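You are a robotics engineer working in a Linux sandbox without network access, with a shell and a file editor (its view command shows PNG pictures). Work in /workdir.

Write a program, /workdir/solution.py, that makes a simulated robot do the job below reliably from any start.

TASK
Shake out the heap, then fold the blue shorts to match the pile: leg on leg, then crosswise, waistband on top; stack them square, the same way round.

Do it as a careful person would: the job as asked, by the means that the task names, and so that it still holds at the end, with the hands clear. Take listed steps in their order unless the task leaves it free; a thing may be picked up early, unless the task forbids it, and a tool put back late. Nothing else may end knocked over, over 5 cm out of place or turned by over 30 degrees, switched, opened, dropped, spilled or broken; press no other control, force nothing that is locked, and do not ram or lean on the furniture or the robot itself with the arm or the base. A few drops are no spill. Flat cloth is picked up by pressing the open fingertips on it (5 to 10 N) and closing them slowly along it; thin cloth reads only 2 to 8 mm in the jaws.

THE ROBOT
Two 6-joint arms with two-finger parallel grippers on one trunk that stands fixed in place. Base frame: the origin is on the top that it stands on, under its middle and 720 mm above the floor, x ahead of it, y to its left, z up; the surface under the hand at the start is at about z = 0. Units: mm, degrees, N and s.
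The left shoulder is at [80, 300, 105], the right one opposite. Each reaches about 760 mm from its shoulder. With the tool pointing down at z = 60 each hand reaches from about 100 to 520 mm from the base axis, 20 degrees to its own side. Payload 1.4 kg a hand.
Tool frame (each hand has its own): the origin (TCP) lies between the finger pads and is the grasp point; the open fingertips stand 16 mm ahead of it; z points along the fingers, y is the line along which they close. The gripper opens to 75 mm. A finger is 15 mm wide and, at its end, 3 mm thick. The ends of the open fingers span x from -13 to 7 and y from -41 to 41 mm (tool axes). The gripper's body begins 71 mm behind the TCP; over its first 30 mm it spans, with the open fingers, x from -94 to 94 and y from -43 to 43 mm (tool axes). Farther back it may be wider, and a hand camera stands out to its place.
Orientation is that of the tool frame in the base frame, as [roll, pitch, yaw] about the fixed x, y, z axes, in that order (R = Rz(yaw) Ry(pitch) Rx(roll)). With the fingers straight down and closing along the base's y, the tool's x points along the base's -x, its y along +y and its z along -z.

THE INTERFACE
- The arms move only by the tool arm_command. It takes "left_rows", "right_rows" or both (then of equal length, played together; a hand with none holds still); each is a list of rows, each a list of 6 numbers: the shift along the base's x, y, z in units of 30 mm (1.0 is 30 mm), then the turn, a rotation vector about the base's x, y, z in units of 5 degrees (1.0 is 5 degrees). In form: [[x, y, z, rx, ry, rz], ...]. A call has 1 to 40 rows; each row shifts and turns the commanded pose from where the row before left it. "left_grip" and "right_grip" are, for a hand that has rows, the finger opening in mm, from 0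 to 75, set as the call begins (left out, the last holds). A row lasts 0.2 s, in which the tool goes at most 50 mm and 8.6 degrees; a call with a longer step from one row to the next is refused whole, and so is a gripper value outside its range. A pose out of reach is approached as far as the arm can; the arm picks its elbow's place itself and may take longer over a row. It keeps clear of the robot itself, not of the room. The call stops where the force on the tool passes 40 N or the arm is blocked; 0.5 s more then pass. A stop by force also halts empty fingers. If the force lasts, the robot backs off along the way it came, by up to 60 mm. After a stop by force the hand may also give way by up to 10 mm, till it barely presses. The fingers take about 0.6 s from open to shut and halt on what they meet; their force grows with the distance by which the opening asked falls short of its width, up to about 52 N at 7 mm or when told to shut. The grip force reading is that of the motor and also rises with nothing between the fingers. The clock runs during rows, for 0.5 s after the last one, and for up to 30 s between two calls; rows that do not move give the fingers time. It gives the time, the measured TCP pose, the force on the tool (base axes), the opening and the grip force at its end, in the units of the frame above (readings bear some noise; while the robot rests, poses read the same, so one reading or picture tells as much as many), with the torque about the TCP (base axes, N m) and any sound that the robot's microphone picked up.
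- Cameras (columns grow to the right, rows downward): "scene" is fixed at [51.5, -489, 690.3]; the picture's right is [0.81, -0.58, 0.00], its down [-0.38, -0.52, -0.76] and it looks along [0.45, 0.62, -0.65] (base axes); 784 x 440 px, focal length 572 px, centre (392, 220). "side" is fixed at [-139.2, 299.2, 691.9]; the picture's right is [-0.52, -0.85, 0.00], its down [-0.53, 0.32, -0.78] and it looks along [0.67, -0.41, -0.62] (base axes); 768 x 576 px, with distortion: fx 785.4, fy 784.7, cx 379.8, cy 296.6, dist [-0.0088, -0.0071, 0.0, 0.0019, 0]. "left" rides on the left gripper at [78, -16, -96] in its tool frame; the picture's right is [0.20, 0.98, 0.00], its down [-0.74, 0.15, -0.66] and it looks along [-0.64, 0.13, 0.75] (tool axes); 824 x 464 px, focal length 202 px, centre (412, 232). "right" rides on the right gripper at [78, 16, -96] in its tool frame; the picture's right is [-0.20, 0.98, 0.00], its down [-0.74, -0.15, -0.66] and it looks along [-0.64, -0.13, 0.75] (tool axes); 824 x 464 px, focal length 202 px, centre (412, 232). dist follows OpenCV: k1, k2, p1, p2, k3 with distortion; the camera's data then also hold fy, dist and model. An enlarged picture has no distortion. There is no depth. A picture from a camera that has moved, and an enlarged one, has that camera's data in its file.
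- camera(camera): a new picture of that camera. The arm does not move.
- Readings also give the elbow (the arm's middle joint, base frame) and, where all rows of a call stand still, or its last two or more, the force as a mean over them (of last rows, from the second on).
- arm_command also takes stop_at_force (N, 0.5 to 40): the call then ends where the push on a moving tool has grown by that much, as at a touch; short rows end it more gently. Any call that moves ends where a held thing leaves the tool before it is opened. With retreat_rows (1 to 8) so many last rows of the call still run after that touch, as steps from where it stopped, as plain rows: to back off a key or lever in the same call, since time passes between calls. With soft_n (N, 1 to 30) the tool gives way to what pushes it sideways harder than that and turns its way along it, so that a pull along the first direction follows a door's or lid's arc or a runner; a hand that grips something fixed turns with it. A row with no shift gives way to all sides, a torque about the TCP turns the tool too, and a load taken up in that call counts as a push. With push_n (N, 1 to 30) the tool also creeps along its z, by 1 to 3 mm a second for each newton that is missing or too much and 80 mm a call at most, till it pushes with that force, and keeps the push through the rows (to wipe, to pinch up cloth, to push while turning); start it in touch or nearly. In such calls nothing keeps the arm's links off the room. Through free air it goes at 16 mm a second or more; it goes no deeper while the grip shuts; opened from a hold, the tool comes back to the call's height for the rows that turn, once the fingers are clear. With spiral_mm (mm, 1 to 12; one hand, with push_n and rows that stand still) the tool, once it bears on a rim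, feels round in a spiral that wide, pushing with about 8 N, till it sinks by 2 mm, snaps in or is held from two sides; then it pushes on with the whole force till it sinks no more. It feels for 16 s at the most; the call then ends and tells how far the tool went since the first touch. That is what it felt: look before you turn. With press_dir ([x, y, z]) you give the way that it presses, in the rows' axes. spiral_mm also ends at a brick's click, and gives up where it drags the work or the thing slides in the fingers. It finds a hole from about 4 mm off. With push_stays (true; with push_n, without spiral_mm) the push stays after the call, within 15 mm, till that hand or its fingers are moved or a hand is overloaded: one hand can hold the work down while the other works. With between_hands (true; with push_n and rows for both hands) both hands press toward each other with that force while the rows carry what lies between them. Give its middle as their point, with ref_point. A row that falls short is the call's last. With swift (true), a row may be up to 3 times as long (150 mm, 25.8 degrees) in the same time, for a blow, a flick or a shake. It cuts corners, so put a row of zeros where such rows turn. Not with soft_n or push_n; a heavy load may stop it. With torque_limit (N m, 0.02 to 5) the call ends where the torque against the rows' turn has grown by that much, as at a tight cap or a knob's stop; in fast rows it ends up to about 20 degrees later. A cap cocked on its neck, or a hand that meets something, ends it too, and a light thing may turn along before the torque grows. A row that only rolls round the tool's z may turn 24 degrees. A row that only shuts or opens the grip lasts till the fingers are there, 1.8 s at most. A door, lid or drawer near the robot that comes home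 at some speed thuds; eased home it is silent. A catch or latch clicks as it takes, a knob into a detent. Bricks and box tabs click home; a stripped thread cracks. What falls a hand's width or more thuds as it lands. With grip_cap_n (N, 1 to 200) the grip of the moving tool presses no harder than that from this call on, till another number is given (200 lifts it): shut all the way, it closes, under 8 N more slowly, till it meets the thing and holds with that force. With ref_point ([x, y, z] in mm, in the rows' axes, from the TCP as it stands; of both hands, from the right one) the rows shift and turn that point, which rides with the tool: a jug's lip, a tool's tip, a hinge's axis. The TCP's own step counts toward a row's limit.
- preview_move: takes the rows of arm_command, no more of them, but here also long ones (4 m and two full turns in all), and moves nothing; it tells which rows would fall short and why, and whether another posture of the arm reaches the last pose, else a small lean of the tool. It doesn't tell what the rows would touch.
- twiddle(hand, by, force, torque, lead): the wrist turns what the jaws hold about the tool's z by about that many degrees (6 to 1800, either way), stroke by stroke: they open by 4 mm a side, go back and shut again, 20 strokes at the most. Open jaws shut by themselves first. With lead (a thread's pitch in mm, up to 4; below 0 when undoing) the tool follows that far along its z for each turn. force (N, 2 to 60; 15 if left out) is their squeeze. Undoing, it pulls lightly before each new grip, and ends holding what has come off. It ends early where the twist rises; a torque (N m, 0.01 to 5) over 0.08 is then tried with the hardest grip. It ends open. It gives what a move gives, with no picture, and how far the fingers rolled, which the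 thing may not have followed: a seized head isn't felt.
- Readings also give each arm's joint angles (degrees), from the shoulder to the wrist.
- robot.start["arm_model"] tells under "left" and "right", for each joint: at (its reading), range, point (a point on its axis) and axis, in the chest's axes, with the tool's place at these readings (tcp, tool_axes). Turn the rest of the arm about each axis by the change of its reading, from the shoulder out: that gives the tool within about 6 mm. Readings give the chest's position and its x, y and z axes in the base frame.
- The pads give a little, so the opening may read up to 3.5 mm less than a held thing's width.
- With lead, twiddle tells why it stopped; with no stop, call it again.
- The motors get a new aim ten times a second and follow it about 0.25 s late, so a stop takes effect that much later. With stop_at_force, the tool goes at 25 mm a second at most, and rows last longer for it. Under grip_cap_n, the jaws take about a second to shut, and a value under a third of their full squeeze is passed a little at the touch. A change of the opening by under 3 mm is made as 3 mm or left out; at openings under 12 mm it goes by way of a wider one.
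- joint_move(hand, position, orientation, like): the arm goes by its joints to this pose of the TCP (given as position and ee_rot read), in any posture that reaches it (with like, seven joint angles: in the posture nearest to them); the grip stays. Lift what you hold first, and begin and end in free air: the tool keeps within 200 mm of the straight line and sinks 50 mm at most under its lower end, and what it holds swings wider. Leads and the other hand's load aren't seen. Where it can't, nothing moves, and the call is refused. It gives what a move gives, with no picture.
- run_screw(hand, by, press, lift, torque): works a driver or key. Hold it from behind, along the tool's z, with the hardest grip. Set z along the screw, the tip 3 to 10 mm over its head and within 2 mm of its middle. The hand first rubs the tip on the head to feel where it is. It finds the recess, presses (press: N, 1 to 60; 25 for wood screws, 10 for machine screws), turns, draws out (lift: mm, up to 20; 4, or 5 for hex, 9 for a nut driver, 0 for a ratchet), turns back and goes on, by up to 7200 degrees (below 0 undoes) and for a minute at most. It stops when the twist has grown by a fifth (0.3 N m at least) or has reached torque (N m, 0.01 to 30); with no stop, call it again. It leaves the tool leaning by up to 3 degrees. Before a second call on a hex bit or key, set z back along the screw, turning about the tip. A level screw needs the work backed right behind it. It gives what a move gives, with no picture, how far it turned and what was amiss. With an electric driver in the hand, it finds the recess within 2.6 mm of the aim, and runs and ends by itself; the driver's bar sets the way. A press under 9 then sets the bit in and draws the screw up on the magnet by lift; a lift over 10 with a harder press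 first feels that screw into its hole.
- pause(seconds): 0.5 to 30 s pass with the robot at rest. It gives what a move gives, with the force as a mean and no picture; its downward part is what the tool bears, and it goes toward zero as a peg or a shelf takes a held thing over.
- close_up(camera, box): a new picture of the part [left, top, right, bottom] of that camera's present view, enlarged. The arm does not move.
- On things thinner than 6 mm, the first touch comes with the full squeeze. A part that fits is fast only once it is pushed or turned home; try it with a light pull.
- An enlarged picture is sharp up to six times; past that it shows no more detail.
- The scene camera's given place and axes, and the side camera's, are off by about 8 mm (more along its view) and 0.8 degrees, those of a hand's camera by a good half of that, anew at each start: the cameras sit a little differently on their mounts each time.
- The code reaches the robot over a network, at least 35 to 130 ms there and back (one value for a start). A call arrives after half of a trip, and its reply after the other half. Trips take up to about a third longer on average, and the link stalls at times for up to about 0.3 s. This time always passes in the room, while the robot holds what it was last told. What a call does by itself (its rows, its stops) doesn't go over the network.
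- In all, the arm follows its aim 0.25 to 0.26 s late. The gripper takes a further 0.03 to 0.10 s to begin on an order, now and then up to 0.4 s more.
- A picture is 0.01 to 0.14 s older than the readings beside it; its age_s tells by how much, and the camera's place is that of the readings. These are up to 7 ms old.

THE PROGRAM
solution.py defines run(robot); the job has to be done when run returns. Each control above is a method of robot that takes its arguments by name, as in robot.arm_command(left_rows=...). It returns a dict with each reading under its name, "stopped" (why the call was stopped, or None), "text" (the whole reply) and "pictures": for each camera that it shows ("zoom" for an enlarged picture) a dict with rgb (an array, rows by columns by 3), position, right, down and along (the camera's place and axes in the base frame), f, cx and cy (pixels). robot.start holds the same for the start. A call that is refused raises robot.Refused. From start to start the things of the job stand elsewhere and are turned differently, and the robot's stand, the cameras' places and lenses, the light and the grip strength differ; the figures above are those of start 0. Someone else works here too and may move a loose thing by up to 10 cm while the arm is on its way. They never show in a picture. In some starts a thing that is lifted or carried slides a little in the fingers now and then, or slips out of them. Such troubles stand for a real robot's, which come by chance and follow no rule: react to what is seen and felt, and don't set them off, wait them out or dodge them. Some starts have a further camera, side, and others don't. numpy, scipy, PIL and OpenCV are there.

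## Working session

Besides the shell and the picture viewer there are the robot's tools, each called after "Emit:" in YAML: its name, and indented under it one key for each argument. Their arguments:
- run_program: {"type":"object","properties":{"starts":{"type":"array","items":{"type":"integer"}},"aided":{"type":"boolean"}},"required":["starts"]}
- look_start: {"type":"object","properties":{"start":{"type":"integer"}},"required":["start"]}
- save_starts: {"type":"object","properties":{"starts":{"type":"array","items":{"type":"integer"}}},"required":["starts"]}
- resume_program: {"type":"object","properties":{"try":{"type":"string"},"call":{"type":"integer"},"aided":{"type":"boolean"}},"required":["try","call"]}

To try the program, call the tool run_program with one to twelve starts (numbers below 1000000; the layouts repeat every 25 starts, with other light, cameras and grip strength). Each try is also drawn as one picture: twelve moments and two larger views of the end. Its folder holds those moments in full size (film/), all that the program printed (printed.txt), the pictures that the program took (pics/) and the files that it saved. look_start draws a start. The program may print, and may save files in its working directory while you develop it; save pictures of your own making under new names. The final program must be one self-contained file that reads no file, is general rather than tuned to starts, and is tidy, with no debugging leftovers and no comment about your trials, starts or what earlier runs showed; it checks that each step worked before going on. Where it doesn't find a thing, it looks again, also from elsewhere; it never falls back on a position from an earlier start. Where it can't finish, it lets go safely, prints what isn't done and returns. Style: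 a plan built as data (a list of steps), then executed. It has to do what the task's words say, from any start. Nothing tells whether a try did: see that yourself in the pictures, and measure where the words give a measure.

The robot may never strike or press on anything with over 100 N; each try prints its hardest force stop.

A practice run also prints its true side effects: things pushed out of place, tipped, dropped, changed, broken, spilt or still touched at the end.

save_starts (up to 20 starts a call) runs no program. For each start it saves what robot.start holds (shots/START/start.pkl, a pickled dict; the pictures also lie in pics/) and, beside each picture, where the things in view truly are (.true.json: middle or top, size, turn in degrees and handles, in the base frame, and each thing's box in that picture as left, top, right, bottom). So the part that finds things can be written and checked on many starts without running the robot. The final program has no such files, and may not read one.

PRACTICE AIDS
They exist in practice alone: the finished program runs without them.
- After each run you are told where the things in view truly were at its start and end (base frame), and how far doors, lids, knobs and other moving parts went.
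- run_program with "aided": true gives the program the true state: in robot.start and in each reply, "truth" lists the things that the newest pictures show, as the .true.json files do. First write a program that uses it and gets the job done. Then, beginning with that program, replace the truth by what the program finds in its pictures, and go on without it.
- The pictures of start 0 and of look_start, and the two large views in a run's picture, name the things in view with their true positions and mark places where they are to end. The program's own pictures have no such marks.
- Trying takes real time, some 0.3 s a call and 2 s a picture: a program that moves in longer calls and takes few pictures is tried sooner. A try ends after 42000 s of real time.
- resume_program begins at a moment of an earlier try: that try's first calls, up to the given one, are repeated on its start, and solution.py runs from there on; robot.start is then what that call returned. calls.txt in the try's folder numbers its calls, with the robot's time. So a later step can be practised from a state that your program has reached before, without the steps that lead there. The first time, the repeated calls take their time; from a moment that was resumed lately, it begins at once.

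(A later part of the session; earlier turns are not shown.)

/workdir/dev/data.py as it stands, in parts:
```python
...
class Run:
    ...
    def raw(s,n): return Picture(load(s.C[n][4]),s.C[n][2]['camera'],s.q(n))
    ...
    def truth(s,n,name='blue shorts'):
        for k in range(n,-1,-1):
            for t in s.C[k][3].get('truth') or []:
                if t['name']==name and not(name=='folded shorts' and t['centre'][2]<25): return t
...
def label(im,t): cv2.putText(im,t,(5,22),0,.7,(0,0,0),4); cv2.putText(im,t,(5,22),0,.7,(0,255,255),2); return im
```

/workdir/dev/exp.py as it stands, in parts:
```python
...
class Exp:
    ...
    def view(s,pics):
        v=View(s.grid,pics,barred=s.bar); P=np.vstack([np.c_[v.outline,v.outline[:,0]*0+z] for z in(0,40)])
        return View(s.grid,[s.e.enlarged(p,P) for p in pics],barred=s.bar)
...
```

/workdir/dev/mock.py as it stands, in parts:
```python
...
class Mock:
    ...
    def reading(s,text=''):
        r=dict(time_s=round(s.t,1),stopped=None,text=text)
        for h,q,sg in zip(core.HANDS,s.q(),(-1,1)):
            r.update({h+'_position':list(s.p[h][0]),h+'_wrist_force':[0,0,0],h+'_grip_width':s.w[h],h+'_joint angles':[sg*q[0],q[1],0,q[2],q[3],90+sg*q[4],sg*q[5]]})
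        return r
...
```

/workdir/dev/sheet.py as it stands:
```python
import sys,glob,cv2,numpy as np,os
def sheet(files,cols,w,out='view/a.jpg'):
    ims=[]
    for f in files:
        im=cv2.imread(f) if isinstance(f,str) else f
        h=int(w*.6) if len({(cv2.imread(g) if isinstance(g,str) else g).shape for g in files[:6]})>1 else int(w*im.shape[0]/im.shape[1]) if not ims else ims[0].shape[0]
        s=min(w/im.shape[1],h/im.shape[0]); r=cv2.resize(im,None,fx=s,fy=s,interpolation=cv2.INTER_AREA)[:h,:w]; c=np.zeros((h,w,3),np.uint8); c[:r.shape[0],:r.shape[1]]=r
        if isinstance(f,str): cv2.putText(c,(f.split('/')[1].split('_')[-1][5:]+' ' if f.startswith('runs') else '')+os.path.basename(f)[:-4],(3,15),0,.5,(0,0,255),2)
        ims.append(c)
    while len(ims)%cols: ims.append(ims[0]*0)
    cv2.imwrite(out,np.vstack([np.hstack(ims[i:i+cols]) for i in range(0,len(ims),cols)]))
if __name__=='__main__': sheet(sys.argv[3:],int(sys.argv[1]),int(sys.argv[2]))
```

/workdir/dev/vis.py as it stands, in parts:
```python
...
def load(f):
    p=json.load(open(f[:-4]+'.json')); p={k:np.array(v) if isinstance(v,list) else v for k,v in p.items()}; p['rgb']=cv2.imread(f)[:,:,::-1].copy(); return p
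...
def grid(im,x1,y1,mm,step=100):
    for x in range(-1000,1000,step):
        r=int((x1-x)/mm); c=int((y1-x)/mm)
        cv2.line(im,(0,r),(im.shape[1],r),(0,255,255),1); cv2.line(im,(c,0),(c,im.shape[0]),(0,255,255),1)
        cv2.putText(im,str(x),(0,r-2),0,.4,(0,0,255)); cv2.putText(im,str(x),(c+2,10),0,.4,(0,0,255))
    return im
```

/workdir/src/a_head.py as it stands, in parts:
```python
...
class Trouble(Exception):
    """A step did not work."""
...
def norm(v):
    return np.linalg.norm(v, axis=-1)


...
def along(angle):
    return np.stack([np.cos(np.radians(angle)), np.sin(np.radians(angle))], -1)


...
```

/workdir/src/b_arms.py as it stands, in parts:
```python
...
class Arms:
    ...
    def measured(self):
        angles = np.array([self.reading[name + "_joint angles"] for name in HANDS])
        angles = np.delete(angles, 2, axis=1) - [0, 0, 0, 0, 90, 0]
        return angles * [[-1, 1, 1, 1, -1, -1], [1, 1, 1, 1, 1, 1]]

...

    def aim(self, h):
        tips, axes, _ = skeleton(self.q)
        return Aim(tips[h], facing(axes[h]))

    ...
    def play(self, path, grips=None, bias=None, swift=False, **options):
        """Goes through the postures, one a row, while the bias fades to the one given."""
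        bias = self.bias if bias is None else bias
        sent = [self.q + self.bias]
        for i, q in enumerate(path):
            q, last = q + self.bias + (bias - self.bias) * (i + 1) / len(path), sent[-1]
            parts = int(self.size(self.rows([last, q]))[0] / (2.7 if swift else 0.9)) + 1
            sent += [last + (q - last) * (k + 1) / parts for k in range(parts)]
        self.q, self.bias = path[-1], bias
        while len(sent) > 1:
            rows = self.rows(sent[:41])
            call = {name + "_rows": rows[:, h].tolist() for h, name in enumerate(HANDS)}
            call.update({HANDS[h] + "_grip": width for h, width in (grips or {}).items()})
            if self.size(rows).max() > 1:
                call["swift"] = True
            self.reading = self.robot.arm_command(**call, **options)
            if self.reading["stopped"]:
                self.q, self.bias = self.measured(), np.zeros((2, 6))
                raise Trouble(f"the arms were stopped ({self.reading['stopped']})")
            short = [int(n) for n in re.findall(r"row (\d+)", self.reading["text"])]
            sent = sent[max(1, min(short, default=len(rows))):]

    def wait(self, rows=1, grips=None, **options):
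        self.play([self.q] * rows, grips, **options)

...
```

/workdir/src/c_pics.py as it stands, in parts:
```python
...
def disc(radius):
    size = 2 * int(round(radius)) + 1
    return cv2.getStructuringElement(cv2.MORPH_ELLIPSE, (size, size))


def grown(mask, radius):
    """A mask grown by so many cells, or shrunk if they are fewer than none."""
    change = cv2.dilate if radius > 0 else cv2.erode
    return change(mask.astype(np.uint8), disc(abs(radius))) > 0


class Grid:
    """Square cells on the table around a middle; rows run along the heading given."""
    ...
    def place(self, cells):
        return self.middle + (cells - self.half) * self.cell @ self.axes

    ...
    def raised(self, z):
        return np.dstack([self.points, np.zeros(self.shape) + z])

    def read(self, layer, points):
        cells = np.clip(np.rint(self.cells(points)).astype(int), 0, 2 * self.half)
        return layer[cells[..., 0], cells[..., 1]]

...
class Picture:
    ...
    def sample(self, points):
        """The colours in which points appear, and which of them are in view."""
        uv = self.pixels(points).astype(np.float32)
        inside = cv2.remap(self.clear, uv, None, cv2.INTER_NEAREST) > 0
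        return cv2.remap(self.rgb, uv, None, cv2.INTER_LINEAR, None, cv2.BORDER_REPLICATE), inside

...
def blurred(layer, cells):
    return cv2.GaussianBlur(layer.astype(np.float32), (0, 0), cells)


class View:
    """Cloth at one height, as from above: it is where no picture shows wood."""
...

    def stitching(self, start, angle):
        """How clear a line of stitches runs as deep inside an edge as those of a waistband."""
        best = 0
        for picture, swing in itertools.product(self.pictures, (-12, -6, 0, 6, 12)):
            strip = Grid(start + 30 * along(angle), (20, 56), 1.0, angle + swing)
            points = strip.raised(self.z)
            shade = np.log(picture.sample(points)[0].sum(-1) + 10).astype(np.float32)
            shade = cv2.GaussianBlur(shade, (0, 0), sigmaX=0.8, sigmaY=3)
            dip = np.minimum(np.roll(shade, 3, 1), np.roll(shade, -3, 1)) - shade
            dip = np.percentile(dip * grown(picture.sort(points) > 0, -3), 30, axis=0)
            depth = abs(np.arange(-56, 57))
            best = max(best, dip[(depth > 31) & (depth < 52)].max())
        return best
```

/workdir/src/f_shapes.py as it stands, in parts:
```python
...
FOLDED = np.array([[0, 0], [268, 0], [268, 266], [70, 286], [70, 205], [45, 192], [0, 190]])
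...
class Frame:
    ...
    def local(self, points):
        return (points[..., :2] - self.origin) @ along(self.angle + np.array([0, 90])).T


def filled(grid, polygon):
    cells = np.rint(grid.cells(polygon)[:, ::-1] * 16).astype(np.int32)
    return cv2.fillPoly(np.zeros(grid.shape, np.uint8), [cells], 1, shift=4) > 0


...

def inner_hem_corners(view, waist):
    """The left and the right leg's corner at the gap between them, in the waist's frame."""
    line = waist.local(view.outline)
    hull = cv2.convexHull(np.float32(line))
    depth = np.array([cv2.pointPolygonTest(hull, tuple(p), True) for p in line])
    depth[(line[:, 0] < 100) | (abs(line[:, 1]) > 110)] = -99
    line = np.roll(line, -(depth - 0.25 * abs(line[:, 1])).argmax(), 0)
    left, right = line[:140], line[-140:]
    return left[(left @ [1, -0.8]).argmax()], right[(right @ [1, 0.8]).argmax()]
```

```bash
cd /workdir && for s in 20 11 12 25; do python3 dev/mock2.py $s; grep -E "^pinch|TROUBLE|fault [1-9]|jump [3-9][0-9]" /tmp/mock/log.txt | sed -E 's/real=[0-9]+ //; s/F\[0 0 0\]//g; s/arm_command//; s/\{.(left|right|swift)[^}]*\}//' | cut -c1-200; echo; done
```

```text
pinch 1.5 [[30.0, -10.0, 80.0, 80.0, 0.0, 0.0], [60.0, 66.0, 30.0, 64.0, 24.0, 48.0]] {1: (array([382., 173.,   0.]), 0, 8)}
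#4 t=8.6 cpu=0.01 5  L[290. 433. 275.]  w75 R[361. 159. -18.]  w50  fault 10.5 jump 3 q [[30, -10, 80, 80, 0, 0], [60, 68, 32, 66, 23, 49]]
#5 t=9.4 cpu=0.00 1  L[290. 433. 275.]  w75 R[361. 159. -18.]  w4  fault 10.5 jump 0 q [[30, -10, 80, 80, 0, 0], [60, 68, 32, 66, 23, 49]]
pinch 0.5 [[-16.0, 5.0, 125.0, 51.0, -1.0, 41.0], [57.0, 14.0, 108.0, 58.0, 0.0, 17.0]] {0: (array([290., 267.,   0.]), -58, -57)}
pinch 1.9 [[-52.0, -11.0, 139.0, 44.0, -8.0, -45.0], [56.0, 63.0, 34.0, 80.0, 5.0, -115.0]] {0: (array([182., 135.,   0.]), -6, -6), 1: (array([411., 111.,   0.]), 174, 170)}
pinch 2.5 [[-20.0, 33.0, 85.0, 57.0, 10.0, 67.0], [71.0, 42.0, 73.0, 45.0, -8.0, -19.0]] {0: (array([450., 169.,   0.]), -90, -88), 1: (array([215., 169.,   0.]), 90, 91)}

pinch 0.8 [[30.0, -10.0, 80.0, 80.0, 0.0, 0.0], [54.0, 59.0, 40.0, 68.0, 15.0, 49.0]] {1: (array([382., 117.,   0.]), 0, 3)}
pinch 0.4 [[-21.0, 6.0, 124.0, 51.0, -1.0, 36.0], [55.0, 10.0, 113.0, 57.0, 0.0, 15.0]] {0: (array([290., 245.,   0.]), -58, -57)}
pinch 0.0 [[-47.0, 5.0, 125.0, 52.0, 2.0, -40.0], [-30.0, -10.0, 80.0, 80.0, 0.0, 0.0]] {0: (array([188., 113.,   0.]), -6, -7)}
pinch 1.7 [[-49.0, -22.0, 90.0, 85.0, 3.0, -44.0], [52.0, 62.0, 38.0, 77.0, 7.0, -115.0]] {1: (array([439.,  86.,   0.]), 174, 167)}
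pinch 2.2 [[-23.0, 35.0, 82.0, 58.0, 10.0, 65.0], [70.0, 40.0, 75.0, 48.0, -6.0, -19.0]] {0: (array([450., 147.,   0.]), -90, -88), 1: (array([215., 147.,   0.]), 90, 90)}

pinch 0.8 [[30.0, -10.0, 80.0, 80.0, 0.0, 0.0], [52.0, 41.0, 73.0, 58.0, 10.0, 50.0]] {1: (array([336.,  56.,   0.]), 0, 2)}
pinch 0.2 [[-33.0, 13.0, 116.0, 53.0, -1.0, 24.0], [45.0, -1.0, 126.0, 56.0, 0.0, 5.0]] {0: (array([290., 174.,   0.]), -58, -57)}
pinch 0.0 [[-56.0, 16.0, 112.0, 54.0, 2.0, -48.0], [-30.0, -10.0, 80.0, 80.0, 0.0, 0.0]] {0: (array([188.,  42.,   0.]), -6, -7)}
pinch 2.5 [[-57.0, 0.0, 84.0, 85.0, 6.0, -45.0], [42.0, 61.0, 40.0, 76.0, 7.0, -115.0]] {1: (array([503.,   9.,   0.]), 174, 156)}
pinch 1.6 [[-32.0, 44.0, 68.0, 63.0, 8.0, 57.0], [68.0, 33.0, 86.0, 53.0, -3.0, -22.0]] {0: (array([450.,  74.,   0.]), -90, -89), 1: (array([215.,  74.,   0.]), 90, 90)}

pinch 0.9 [[30.0, -10.0, 80.0, 80.0, 0.0, 0.0], [59.0, 51.0, 55.0, 66.0, 12.0, 56.0]] {1: (array([318., 117.,   0.]), 0, 2)}
pinch 0.3 [[-26.0, 9.0, 121.0, 52.0, -1.0, 31.0], [52.0, 5.0, 118.0, 57.0, 0.0, 11.0]] {0: (array([290., 217.,   0.]), -58, -57)}
pinch 1.9 [[-54.0, 4.0, 125.0, 49.0, -2.0, -49.0], [47.0, 64.0, 32.0, 82.0, 4.0, -115.0]] {0: (array([182.,  85.,   0.]), -6, -5), 1: (array([463.,  57.,   0.]), 174, 162)}
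pinch 1.8 [[-26.0, 38.0, 78.0, 59.0, 9.0, 61.0], [70.0, 38.0, 78.0, 51.0, -5.0, -19.0]] {0: (array([450., 119.,   0.]), -90, -88), 1: (array([215., 119.,   0.]), 90, 89)}
```

Emit:
run_program:
  starts: [25,33,12,9,10,23,4,6,5,20,3,11]
  aided: true

```text
start 25: the program ran to its end; ended at 97 s after 70 calls; force stops 0; side effects: none; picture: runs/011_start25/film.png
truly, at the start (base frame, mm): blue shorts middle [412.0, 127.0, 34.0], its own corners (two of the hem, then the upper outer ends) [[454.0, 108.0, 1.0], [472.0, 237.0, 1.0], [370.0, 257.0, 5.0], [314.0, 117.0, 2.0]], the middle of its top edge [407.0, 205.0, 1.0], 18% lying open; folded shorts middle [438.0, -299.0, 34.0], turned 93.0 degrees; folded shorts middle [457.0, -297.0, 18.0], turned 91.0 degrees; clothes board middle [443.0, -302.0, 5.0], turned 92.0 degrees
truly, at the end (base frame, mm): blue shorts middle [265.0, 161.0, 17.0], its own corners (two of the hem, then the upper outer ends) [[264.0, 334.0, 14.0], [489.0, 256.0, 4.0], [194.0, 264.0, 40.0], [156.0, -67.0, 1.0]], the middle of its top edge [180.0, 118.0, 14.0], 33% lying open; folded shorts middle [438.0, -299.0, 34.0], turned 93.0 degrees; folded shorts middle [457.0, -297.0, 18.0], turned 91.0 degrees; clothes board middle [443.0, -302.0, 5.0], turned 92.0 degrees
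the cloth is out of reach

start 33: the program ran to its end; ended at 147 s after 106 calls; force stops 0; side effects: guest short pants is still touched; picture: runs/011_start33/film.png
truly, at the start (base frame, mm): blue shorts middle [417.0, 89.0, 34.0], its own corners (two of the hem, then the upper outer ends) [[463.0, 81.0, 1.0], [446.0, 210.0, 1.0], [342.0, 202.0, 5.0], [325.0, 53.0, 2.0]], the middle of its top edge [391.0, 163.0, 1.0], 18% lying open; folded shorts middle [443.0, -360.0, 34.0], turned 95.0 degrees; folded shorts middle [462.0, -360.0, 18.0], turned 93.0 degrees; clothes board middle [448.0, -363.0, 5.0], turned 94.0 degrees
truly, at the end (base frame, mm): blue shorts middle [323.0, 58.0, 15.0], its own corners (two of the hem, then the upper outer ends) [[525.0, 155.0, 15.0], [333.0, -86.0, 7.0], [411.0, 166.0, 26.0], [345.0, 215.0, 21.0]], the middle of its top edge [262.0, 196.0, 27.0], 32% lying open; clothes board middle [448.0, -363.0, 5.0], turned 94.0 degrees; folded shorts middle [443.0, -360.0, 34.0], turned 95.0 degrees; folded shorts middle [462.0, -360.0, 18.0], turned 93.0 degrees
the left hand holds no cloth

start 12: the program ran to its end; ended at 34 s after 26 calls; force stops 0; side effects: guest short pants is still touched; picture: runs/011_start12/film.png
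truly, at the start (base frame, mm): blue shorts middle [421.0, 96.0, 34.0], its own corners (two of the hem, then the upper outer ends) [[467.0, 92.0, 1.0], [442.0, 219.0, 1.0], [338.0, 205.0, 5.0], [332.0, 55.0, 2.0]], the middle of its top edge [391.0, 168.0, 1.0], 18% lying open; folded shorts middle [447.0, -342.0, 34.0], turned 94.0 degrees; folded shorts middle [465.0, -340.0, 18.0], turned 91.0 degrees; clothes board middle [451.0, -345.0, 5.0], turned 92.0 degrees
truly, at the end (base frame, mm): blue shorts middle [439.0, -31.0, 246.0], its own corners (two of the hem, then the upper outer ends) [[357.0, -103.0, 124.0], [450.0, 118.0, 2.0], [364.0, 30.0, 227.0], [413.0, 0.0, 504.0]], the middle of its top edge [369.0, 13.0, 323.0], 16% lying open
the arms were stopped (stopped in row 13 (right hand): the arm was blocked; the commanded pose is now the measured one)

start 9: the program ran to its end; ended at 174 s after 125 calls; force stops 0; side effects: none; picture: runs/011_start9/film.png
truly, at the start (base frame, mm): blue shorts middle [402.0, 141.0, 34.0], its own corners (two of the hem, then the upper outer ends) [[440.0, 114.0, 1.0], [484.0, 236.0, 1.0], [388.0, 277.0, 5.0], [305.0, 152.0, 2.0]], the middle of its top edge [414.0, 219.0, 1.0], 18% lying open; folded shorts middle [449.0, -299.0, 34.0], turned 91.0 degrees; folded shorts middle [469.0, -296.0, 18.0], turned 88.0 degrees; clothes board middle [453.0, -303.0, 5.0], turned 90.0 degrees
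truly, at the end (base frame, mm): blue shorts middle [434.0, -294.0, 48.0], its own corners (two of the hem, then the upper outer ends) [[217.0, -206.0, 17.0], [348.0, -406.0, 46.0], [435.0, -191.0, 45.0], [472.0, -113.0, 14.0]], the middle of its top edge [523.0, -138.0, 43.0], 45% lying open; folded shorts middle [449.0, -299.0, 34.0], turned 91.0 degrees; clothes board middle [453.0, -303.0, 5.0], turned 90.0 degrees; folded shorts middle [469.0, -296.0, 18.0], turned 88.0 degrees; table gas stove middle [80.0, -720.0, 50.0], turned -90.0 degrees; clay pot middle [450.0, -780.0, 43.0], turned 90.0 degrees

start 10: the program ran to its end; ended at 151 s after 106 calls; force stops 0; side effects: none; picture: runs/011_start10/film.png
truly, at the start (base frame, mm): blue shorts middle [437.0, 148.0, 34.0], its own corners (two of the hem, then the upper outer ends) [[476.0, 123.0, 1.0], [512.0, 248.0, 1.0], [414.0, 283.0, 5.0], [339.0, 153.0, 2.0]], the middle of its top edge [443.0, 226.0, 1.0], 18% lying open; folded shorts middle [450.0, -295.0, 34.0], turned 93.0 degrees; folded shorts middle [469.0, -293.0, 18.0], turned 90.0 degrees; clothes board middle [454.0, -298.0, 5.0], turned 92.0 degrees
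truly, at the end (base frame, mm): blue shorts middle [446.0, -273.0, 52.0], its own corners (two of the hem, then the upper outer ends) [[251.0, -126.0, 6.0], [375.0, -394.0, 49.0], [359.0, -307.0, 45.0], [379.0, -232.0, 59.0]], the middle of its top edge [394.0, -152.0, 44.0], 33% lying open; folded shorts middle [450.0, -295.0, 34.0], turned 93.0 degrees; folded shorts middle [469.0, -293.0, 18.0], turned 90.0 degrees; clothes board middle [454.0, -298.0, 5.0], turned 92.0 degrees; table gas stove middle [80.0, -720.0, 50.0], turned -90.0 degrees; clay pot middle [450.0, -780.0, 43.0], turned 90.0 degrees

start 23: the program ran to its end; ended at 190 s after 133 calls; force stops 0; side effects: none; picture: runs/011_start23/film.png
truly, at the start (base frame, mm): blue shorts middle [423.0, 211.0, 34.0], its own corners (two of the hem, then the upper outer ends) [[469.0, 217.0, 1.0], [414.0, 335.0, 1.0], [318.0, 297.0, 5.0], [347.0, 150.0, 2.0]], the middle of its top edge [377.0, 274.0, 1.0], 18% lying open; folded shorts middle [439.0, -284.0, 34.0], turned 90.0 degrees; folded shorts middle [459.0, -283.0, 18.0], turned 87.0 degrees; clothes board middle [443.0, -288.0, 5.0], turned 89.0 degrees; clay pot middle [450.0, -680.0, 43.0], turned 90.0 degrees
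truly, at the end (base frame, mm): blue shorts middle [407.0, -295.0, 51.0], its own corners (two of the hem, then the upper outer ends) [[351.0, -507.0, 4.0], [284.0, -395.0, 18.0], [411.0, -278.0, 43.0], [316.0, -130.0, 11.0]], the middle of its top edge [365.0, -292.0, 44.0], 41% lying open; folded shorts middle [439.0, -284.0, 34.0], turned 90.0 degrees; folded shorts middle [459.0, -283.0, 18.0], turned 87.0 degrees; clothes board middle [443.0, -288.0, 5.0], turned 89.0 degrees; table gas stove middle [80.0, -620.0, 50.0], turned -90.0 degrees; clay pot middle [450.0, -680.0, 43.0], turned 90.0 degrees; table gas stove cartridge cover middle [72.0, -740.0, 92.0], turned to -0.0 degrees (shut 0.0, open 110.0)
truly, parts that move: table gas stove cartridge cover turns from 0 (shut) to 110 (open) degrees: -0 at the start, -0 to -0 on the way, -0 at the end

start 4: the program ran to its end; ended at 169 s after 123 calls; force stops 0; side effects: guest short pants is still touched; picture: runs/011_start4/film.png
truly, at the start (base frame, mm): blue shorts middle [409.0, 94.0, 34.0], its own corners (two of the hem, then the upper outer ends) [[453.0, 77.0, 1.0], [462.0, 207.0, 1.0], [358.0, 220.0, 5.0], [313.0, 77.0, 2.0]], the middle of its top edge [399.0, 171.0, 1.0], 18% lying open; folded shorts middle [433.0, -359.0, 34.0], turned 89.0 degrees; folded shorts middle [453.0, -360.0, 18.0], turned 86.0 degrees; clothes board middle [437.0, -363.0, 5.0], turned 88.0 degrees
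truly, at the end (base frame, mm): blue shorts middle [428.0, -378.0, 56.0], its own corners (two of the hem, then the upper outer ends) [[363.0, -530.0, 30.0], [253.0, -526.0, 7.0], [453.0, -405.0, 43.0], [330.0, -256.0, 37.0]], the middle of its top edge [418.0, -272.0, 44.0], 35% lying open; folded shorts middle [434.0, -359.0, 34.0], turned 89.0 degrees; folded shorts middle [454.0, -360.0, 18.0], turned 86.0 degrees; clothes board middle [437.0, -363.0, 5.0], turned 88.0 degrees; table gas stove middle [80.0, -720.0, 50.0], turned -90.0 degrees; clay pot middle [450.0, -780.0, 43.0], turned 90.0 degrees

start 6: the program ran to its end; ended at 150 s after 108 calls; force stops 0; side effects: guest short pants is still touched; picture: runs/011_start6/film.png
truly, at the start (base frame, mm): blue shorts middle [399.0, 113.0, 34.0], its own corners (two of the hem, then the upper outer ends) [[440.0, 91.0, 1.0], [467.0, 218.0, 1.0], [367.0, 246.0, 5.0], [301.0, 111.0, 2.0]], the middle of its top edge [401.0, 191.0, 1.0], 18% lying open; folded shorts middle [441.0, -354.0, 34.0], turned 97.0 degrees; folded shorts middle [459.0, -355.0, 18.0], turned 94.0 degrees; clothes board middle [446.0, -358.0, 5.0], turned 96.0 degrees
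truly, at the end (base frame, mm): blue shorts middle [454.0, -375.0, 57.0], its own corners (two of the hem, then the upper outer ends) [[342.0, -284.0, 54.0], [368.0, -221.0, 64.0], [322.0, -339.0, 87.0], [319.0, -365.0, 54.0]], the middle of its top edge [355.0, -483.0, 55.0], 27% lying open; folded shorts middle [442.0, -355.0, 34.0], turned 97.0 degrees; clothes board middle [446.0, -358.0, 5.0], turned 96.0 degrees; folded shorts middle [460.0, -355.0, 18.0], turned 94.0 degrees; table gas stove middle [80.0, -720.0, 50.0], turned -90.0 degrees; clay pot middle [450.0, -780.0, 43.0], turned 90.0 degrees; table gas stove cartridge cover middle [72.0, -840.0, 92.0], turned to -0.0 degrees (shut 0.0, open 110.0)
truly, parts that move: table gas stove cartridge cover turns from 0 (shut) to 110 (open) degrees: -0 at the start, -0 to -0 on the way, -0 at the end

start 5: the program ran to its end; ended at 136 s after 96 calls; force stops 0; side effects: guest short pants is still touched; picture: runs/011_start5/film.png
truly, at the start (base frame, mm): blue shorts middle [441.0, 187.0, 34.0], its own corners (two of the hem, then the upper outer ends) [[485.0, 170.0, 1.0], [494.0, 299.0, 1.0], [391.0, 313.0, 5.0], [344.0, 171.0, 2.0]], the middle of its top edge [432.0, 264.0, 1.0], 18% lying open; folded shorts middle [404.0, -276.0, 34.0], turned 93.0 degrees; folded shorts middle [423.0, -274.0, 18.0], turned 90.0 degrees; clothes board middle [408.0, -280.0, 5.0], turned 92.0 degrees; clay pot middle [400.0, -730.0, 43.0], turned 90.0 degrees
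truly, at the end (base frame, mm): blue shorts middle [285.0, -48.0, 228.0], its own corners (two of the hem, then the upper outer ends) [[352.0, -105.0, 23.0], [271.0, -79.0, 283.0], [287.0, -3.0, 211.0], [307.0, -59.0, 41.0]], the middle of its top edge [275.0, -90.0, 78.0], 13% lying open; folded shorts middle [404.0, -276.0, 34.0], turned 93.0 degrees; folded shorts middle [423.0, -274.0, 18.0], turned 90.0 degrees; clothes board middle [408.0, -280.0, 5.0], turned 92.0 degrees
truly, parts that move: table gas stove cartridge cover turns from 0 (shut) to 110 (open) degrees: -0 at the start, -0 to -0 on the way, -0 at the end
the arms were stopped (stopped in row 19 (left hand): the held thing left the tool; the commanded pose is now the measured one)

start 20: the program ran to its end; ended at 99 s after 70 calls; force stops 0; side effects: guest short pants is still touched; picture: runs/011_start20/film.png
truly, at the start (base frame, mm): blue shorts middle [472.0, 200.0, 34.0], its own corners (two of the hem, then the upper outer ends) [[517.0, 189.0, 1.0], [510.0, 319.0, 1.0], [406.0, 319.0, 5.0], [378.0, 172.0, 2.0]], the middle of its top edge [452.0, 276.0, 1.0], 18% lying open; folded shorts middle [394.0, -249.0, 34.0], turned 89.0 degrees; folded shorts middle [414.0, -249.0, 18.0], turned 87.0 degrees; clothes board middle [398.0, -253.0, 5.0], turned 88.0 degrees; clay pot middle [400.0, -730.0, 43.0], turned 90.0 degrees
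truly, at the end (base frame, mm): blue shorts middle [296.0, 249.0, 20.0], its own corners (two of the hem, then the upper outer ends) [[302.0, 340.0, 25.0], [351.0, 380.0, 1.0], [193.0, 351.0, 30.0], [189.0, 29.0, 8.0]], the middle of its top edge [175.0, 223.0, 2.0], 27% lying open; clothes board middle [398.0, -253.0, 5.0], turned 88.0 degrees; folded shorts middle [394.0, -249.0, 34.0], turned 89.0 degrees; folded shorts middle [414.0, -249.0, 18.0], turned 87.0 degrees
truly, parts that move: table gas stove cartridge cover turns from 0 (shut) to 110 (open) degrees: -0 at the start, -0 to -0 on the way, -0 at the end
the left hand holds no cloth

start 3: the program ran to its end; ended at 117 s after 83 calls; force stops 0; side effects: guest short pants is still touched; picture: runs/011_start3/film.png
truly, at the start (base frame, mm): blue shorts middle [431.0, 189.0, 34.0], its own corners (two of the hem, then the upper outer ends) [[478.0, 188.0, 1.0], [443.0, 313.0, 1.0], [342.0, 291.0, 5.0], [345.0, 141.0, 2.0]], the middle of its top edge [396.0, 259.0, 1.0], 18% lying open; folded shorts middle [391.0, -302.0, 34.0], turned 87.0 degrees; folded shorts middle [411.0, -306.0, 18.0], turned 84.0 degrees; clothes board middle [395.0, -306.0, 5.0], turned 85.0 degrees; clay pot middle [400.0, -730.0, 43.0], turned 90.0 degrees
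truly, at the end (base frame, mm): blue shorts middle [259.0, 157.0, 17.0], its own corners (two of the hem, then the upper outer ends) [[191.0, 346.0, 13.0], [483.0, 200.0, 8.0], [202.0, 267.0, 28.0], [182.0, -68.0, 5.0]], the middle of its top edge [178.0, 120.0, 10.0], 34% lying open; clothes board middle [395.0, -306.0, 5.0], turned 85.0 degrees; folded shorts middle [391.0, -302.0, 34.0], turned 87.0 degrees; folded shorts middle [411.0, -306.0, 18.0], turned 84.0 degrees
truly, parts that move: table gas stove cartridge cover turns from 0 (shut) to 110 (open) degrees: -0 at the start, -0 to -0 on the way, -0 at the end
the left hand holds no cloth

start 11: the program ran to its end; ended at 165 s after 116 calls; force stops 0; side effects: none; picture: runs/011_start11/film.png
truly, at the start (base frame, mm): blue shorts middle [462.0, 167.0, 34.0], its own corners (two of the hem, then the upper outer ends) [[508.0, 167.0, 1.0], [471.0, 292.0, 1.0], [369.0, 267.0, 5.0], [377.0, 117.0, 2.0]], the middle of its top edge [425.0, 236.0, 1.0], 18% lying open; folded shorts middle [388.0, -271.0, 34.0], turned 94.0 degrees; folded shorts middle [407.0, -270.0, 18.0], turned 91.0 degrees; clothes board middle [393.0, -274.0, 5.0], turned 93.0 degrees; clay pot middle [400.0, -730.0, 43.0], turned 90.0 degrees
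truly, at the end (base frame, mm): blue shorts middle [401.0, -287.0, 55.0], its own corners (two of the hem, then the upper outer ends) [[316.0, -101.0, 23.0], [279.0, -174.0, 33.0], [327.0, -268.0, 69.0], [295.0, -241.0, 76.0]], the middle of its top edge [326.0, -421.0, 72.0], 31% lying open; folded shorts middle [388.0, -271.0, 34.0], turned 94.0 degrees; folded shorts middle [407.0, -270.0, 18.0], turned 91.0 degrees; clothes board middle [393.0, -274.0, 5.0], turned 93.0 degrees; clay pot middle [400.0, -730.0, 43.0], turned 90.0 degrees; table gas stove middle [30.0, -670.0, 50.0], turned -90.0 degrees
```

```bash
cd /workdir && cat > dev/vs.py <<'E'
# vs.py RUN cols width name[,name] [starts...] : sheet of the program's drawn views
import sys,glob,os; sys.path.insert(0,'/workdir/dev')
from sheet import *
run,cols,w,names=sys.argv[1:5]; ds=[f'runs/{run}_start{s}' for s in sys.argv[5:]] or sorted(glob.glob(f'runs/{run}_*'),key=lambda d:int(d.split('start')[1].split('_')[0]))
if os.path.exists('view/a.jpg'): os.remove('view/a.jpg')
sheet([cv2.resize(cv2.imread(f),(361,341)) if int(w)<=361 else cv2.imread(f) for d in ds for f in sorted(glob.glob(d+'/v*.jpg')) if any(n in f.split('/')[-1] for n in names.split(','))],int(cols),int(w))
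E
python3 dev/vs.py 011 6 330 trail,spread
```

```text
(no output)
```

View /workdir/view/a.jpg

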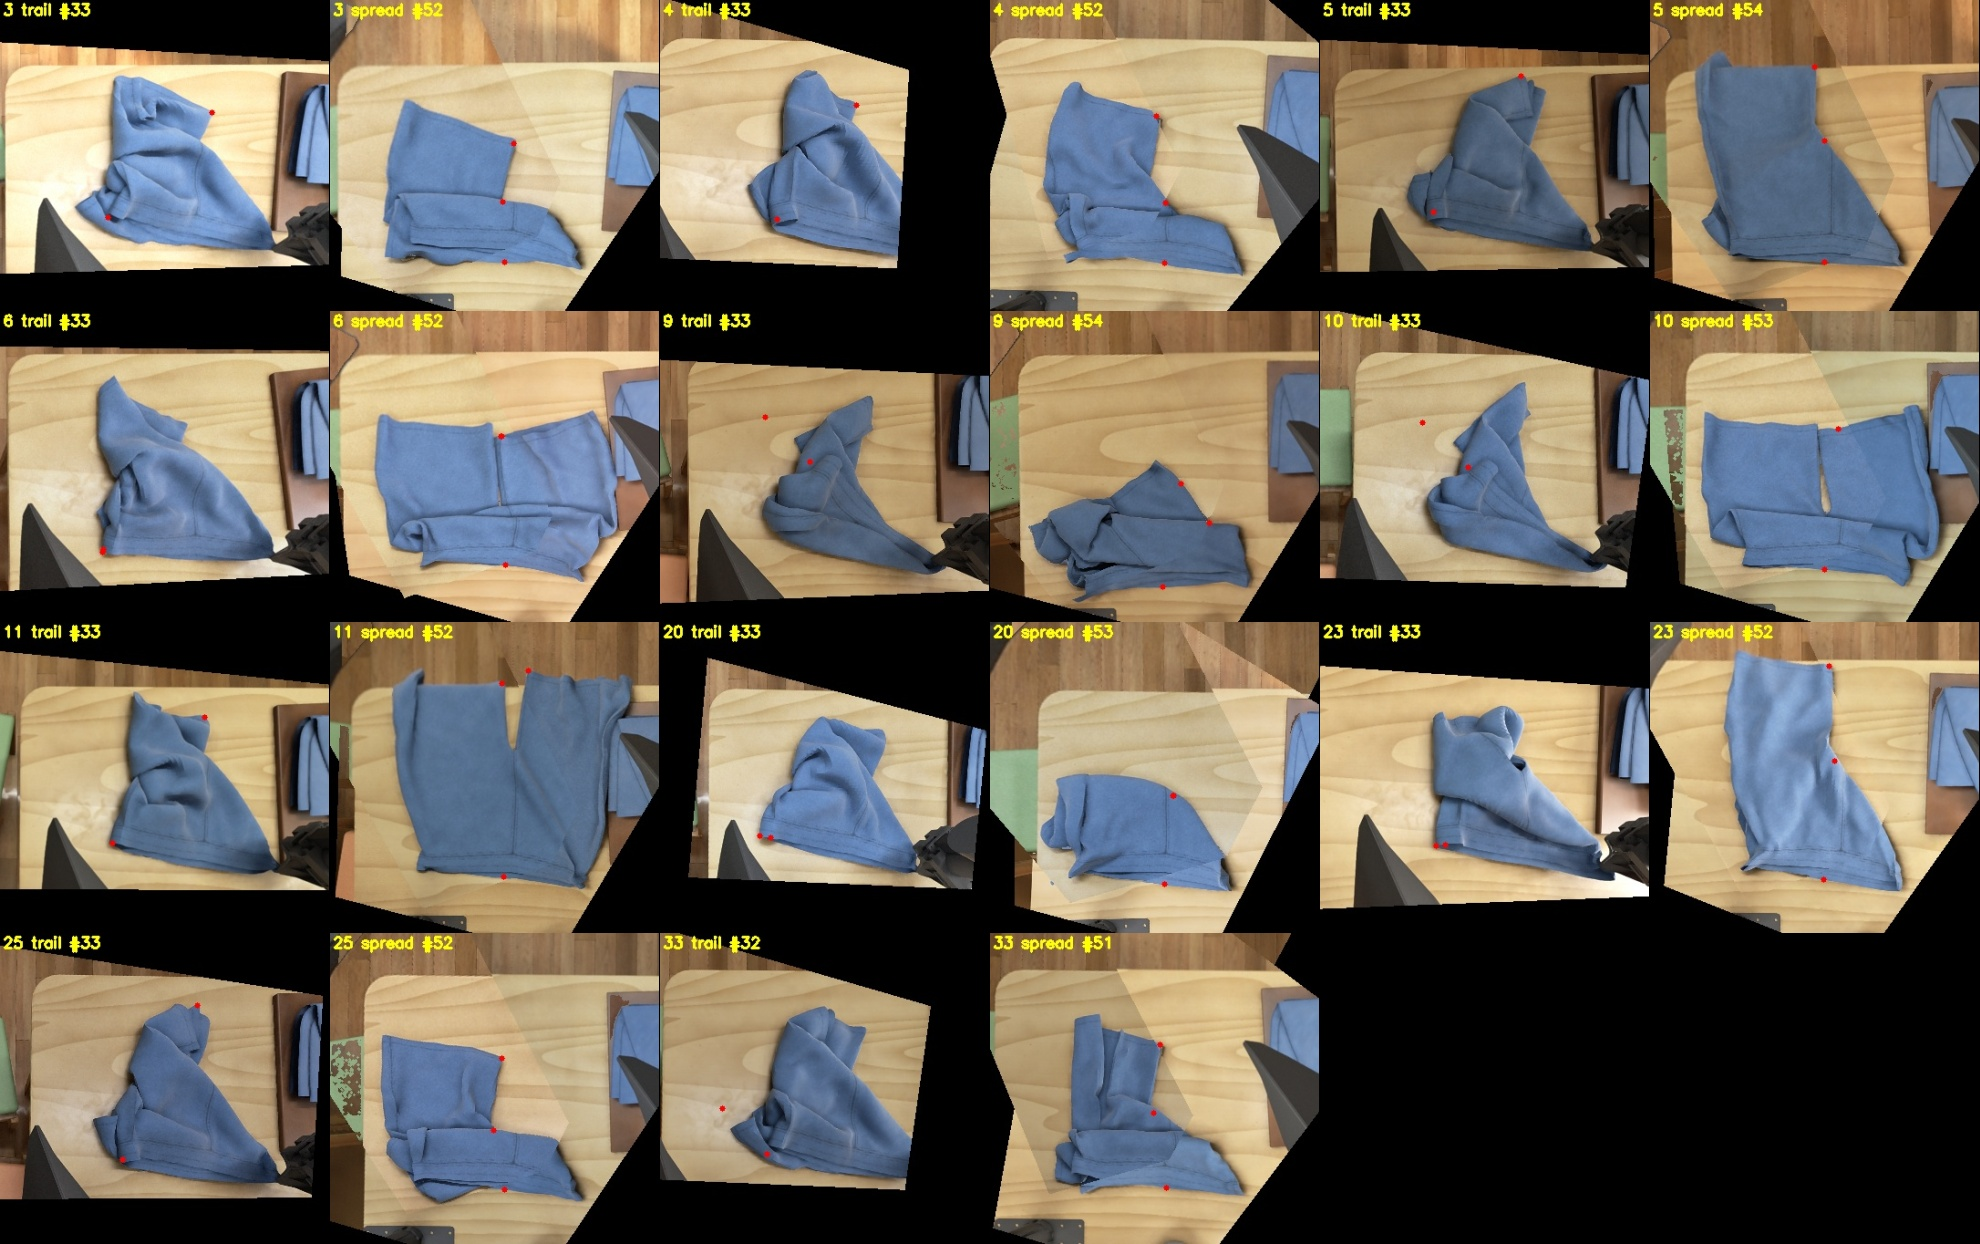

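```bash
cd /workdir && python3 dev/vs.py 011 4 480 pull,pair,half,end 6 10 11; for s in 6 10 11; do grep -E "^(I |span|shift|pressed|halved|pile)" runs/011_start$s/log.txt | sed 's/array//g' | cut -c1-100| tr '\n' ';'; echo; done; tail -4 runs/011_start12/log.txt | cut -c1-250
```

```text
pile Frame(origin=([ 326.9, -507.1]), angle=np.float64(6.7372430832988925)) 0.9615187931475326 {'nam;shift 1 [  6. -14.] 0.006;pressed {1: ([-3.2, -2.3,  4. ])};shift 0 [12.  2.] 0.019;pressed {0: ([-1.7,  2.9,  2.8])};span 350.4367681096649;I [283.  38.] [283.9  36.2];shift 0 [2. 0.] 0.016;shift 1 [  2. -14.] 0.048;pressed {0: ([-1.1,  2.4,  5.8]), 1: ([-4.6, -2.9,  3.4])};span 283.3325152323595;halved Frame(origin=([228.4, 381.3]), angle=np.float64(-93.17842719976782)) 0.7266932805528532;shift 0 [ 8. -4.] 0.034;shift 1 [8. 8.] 0.013;pressed {0: ([2. , 2.3, 4.4]), 1: ([1.9, 3.7, 8.2])};
pile Frame(origin=([ 317.3, -442. ]), angle=np.float64(1.8026552628102195)) 0.9682702149437052 {'nam;shift 1 [-6.  0.] 0.028;pressed {1: ([-4.7, -2.8,  3.2])};shift 0 [22. 20.] 0.036;pressed {0: ([-0.3,  0.8,  9. ])};span 348.87828797252223;I [303.7   4. ] [304.6   2.3];shift 0 [ 6. -2.] 0.015;shift 1 [0. 6.] 0.015;pressed {0: ([-0.7,  3.2,  5.2]), 1: ([-7.5,  4.5,  3.3])};span 420.88762786096;halved Frame(origin=([ 415.2, -123.4]), angle=np.float64(77.52602956983748)) 0.8808609012763741;shift 0 [ -4. -10.] 0.011;shift 1 [ 0. 10.] 0.031;pressed {0: ([-1.6, -1.7,  4.9]), 1: ([0.2, 3.6, 8.6])};
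pile Frame(origin=([ 260.9, -424.2]), angle=np.float64(3.095155123370631)) 0.9639605462822458 {'name;shift 1 [ 2. 12.] 0.01;pressed {1: ([-2.7, -1.3,  5.2])};shift 0 [ 2. -8.] 0.006;pressed {0: ([-2.5,  1.7,  3.5])};span 349.6845489278015;I [415.2  46.9] [447.7  -8.1];shift 0 [2. 4.] 0.005;pressed {0: ([-2.8, -0.1,  3.5])};I [326.6  -0.1] [326.8  -2.1];shift 1 [0. 8.] 0.014;pressed {1: ([ 1.9,  5.4, 13.5])};span 362.03286690902394;halved Frame(origin=([227.3, 485.6]), angle=np.float64(-94.98646785255102)) 0.7745852161015487;shift 0 [  2. -14.] 0.017;shift 1 [ 2. -6.] 0.003;pressed {0: ([-3.9, -1.1,  3.7]), 1: ([ 1.2,  1.5, 13.6])};
#24 t=None real=390 cpu=0.00 camera right ([[467, 92, 1], [446, 229, 1], [343, 219, 6], [333, 54, 1], [395, 180, 2]], 0.18, 101.0)
#25 t=29.8 real=445 cpu=0.02 4  L[287. 431. 279.] F[ 1. -1.  1.] w75.0 R[333.  75.  44.] F[-0.  1. -2.] w3.4 
#26 t=33.8 real=543 cpu=0.27 13 {'swift': True} L[287. 431. 279.] F[ 1. -0.  0.] w75.0 R[400. -36. 570.] F[-0.  0. -1.] w3.6 STOP stopped in row 13 (right hand): the arm was blocked; the commanded pose is now the measured one stops so far: 1 stopped 
TROUBLE the arms were stopped (stopped in row 13 (right hand): the arm was blocked; the commanded pose is now the measured one)
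```

View /workdir/view/a.jpg

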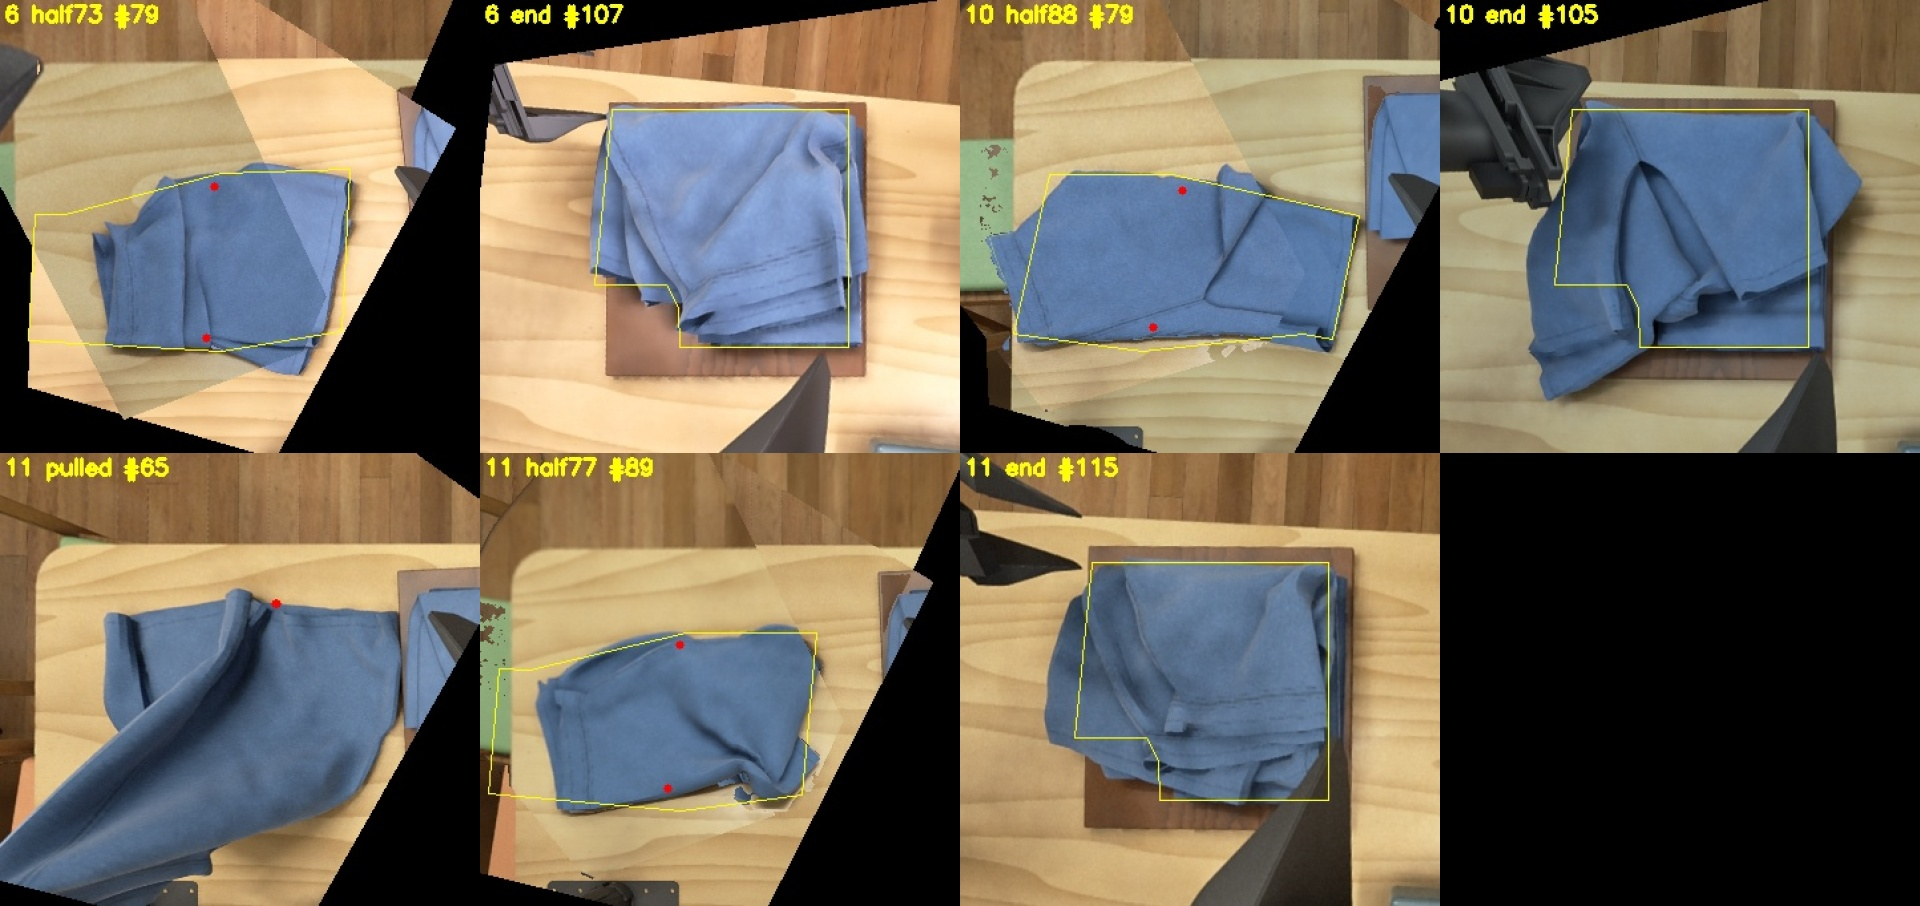

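```bash
cd /workdir && python3 - <<'E'
f='src/b_arms.py'; s=open(f).read()
a=s.index('            if self.reading["stopped"]:'); b=s.index("    def wait")
s=s[:a]+'''            short = [int(n) for n in re.findall(r"row (\\d+)", self.reading["text"])]
            sent = sent[max(1, min(short, default=len(rows))):]
            if self.reading["stopped"]:
                stops += 1
                if stops > 2 or "blocked" not in self.reading["stopped"] or self.strain() > 15:
                    self.q, self.bias = self.measured(), np.zeros((2, 6))
                    raise Trouble(f"the arms were stopped ({self.reading['stopped']})")
                # An arm that only trailed too far behind is led on from where it has got to.
                sent = [*np.linspace(self.measured(), sent[0], 5), *sent[1:]]

'''+s[b:]
s=s.replace("        self.q, self.bias = path[-1], bias\n","        self.q, self.bias, stops = path[-1], bias, 0\n")
s=s.replace('''    def aim(self, h):''','''    def strain(self):
        return max(norm(self.reading[name + "_wrist_force"]) for name in HANDS)

    def aim(self, h):''')
open(f,'w').write(s)
f='src/f_shapes.py'; s=open(f).read()
s=s[:s.index("def inner_hem_corners")]+'''def inner_hem_corners(view, frame):
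    """The left and the right leg's corner at the gap between them, in a frame along the legs."""
    line = frame.local(view.outline)
    hull = cv2.convexHull(np.float32(line))
    depth = np.array([cv2.pointPolygonTest(hull, tuple(p), True) for p in line])
    hems = (line[:, 0] > 100) & (abs(line[:, 1]) < 80)
    if not hems.any():
        raise Trouble("the legs do not lie out")
    if depth[hems].max() > 70:
        line = np.roll(line, -(depth * hems).argmax(), 0)
        left, right = line[:120], line[-120:]
        return left[(left @ [1, -0.8]).argmax()], right[(right @ [1, 0.8]).argmax()]
    ends = line[hems]
    ways = np.arange(10, 80, 2)[:, None, None] * along(np.arange(156, 205, 2))
    seams = view.creases(frame.place(ends[:, None, None] + ways))
    clearness = np.percentile(seams, 35, axis=1).max(1) / (1 + (ends[:, 1] / 40) ** 2)
    return (ends[clearness.argmax()],) * 2


'''
open(f,'w').write(s)
f='src/c_pics.py'; s=open(f).read()
s=s[:s.index("    def stitching")]+'''    def creases(self, points):
        """How strongly the cloth's colour changes at these points, as at an edge or a fold."""
        low, high = points.reshape(-1, 2).min(0), points.reshape(-1, 2).max(0)
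        fine = Grid((low + high) / 2, (high - low) / 2 + 10, 1.0)
        layers = []
        for picture in self.pictures:
            rgb, seen = picture.sample(fine.raised(self.z))
            shade = blurred(np.log(rgb[..., 1:].sum(-1) + 10), 1)
            change = cv2.morphologyEx(shade, cv2.MORPH_GRADIENT, disc(2))
            layers.append(change * grown(seen, -4))
        return fine.read(np.max(layers, 0), points)


'''
open(f,'w').write(s)
f='dev/data.py'; s=open(f).read()
s+='''
def saved(run,start,name):
    """the views that the program drew"""
    R=Run(run,start); out=[]
    for f in sorted(glob.glob(f'{R.d}/v*_{name}*.pkl')):
        n,mid,half,z,poses=pickle.load(open(f,'rb'))[:5]; pics=[R.raw(k) for k in [k for k in R.zooms if k<=n][-len(poses):]]
        for p,c in zip(pics,poses): p.place,p.axes=c
        t=R.truth(7,'folded shorts'); g=Grid(mid,half,2.); v=View(g,pics,z,grown(filled(g,Frame(Frame(np.array(t['centre'][:2]),t['yaw']-90).place([-136,-145]),t['yaw']-90).place(FOLDED)),12)&(z<20)); v.n=n; v.R=R; out.append(v)
    return out
'''
open(f,'w').write(s)
E
cat > dev/t.py <<'E'
from data import *
for s in (6,10,11):
    v=saved('011',s,'spread')[0]; f=Frame(np.array([175,v.grid.middle[1]-25]),0); print(s,inner_hem_corners(v,f),v.area)
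ims=[]
for s in (6,10,11):
    R=Run('011',s); sc=[n for n in R.shots if R.C[n][2]['camera']=='scene'][1:3]
    for n in (sc[0],sc[0]+1,sc[1]): ims.append(label(cv2.resize(cv2.imread(R.C[n][4]),(640,360)),f'{s}:{n}'))
sheet(ims,3,640)
E
rm view/a.jpg; python3 dev/t.py
```

```text
6 (array([304.8,  29.4]), array([304.8,  29.4])) 153360.0
10 (array([305.3,  20.1]), array([305.3,  20.1])) 156968.0
11 (array([433.3,  11.5]), array([458.3, -48.8])) 193032.0
```

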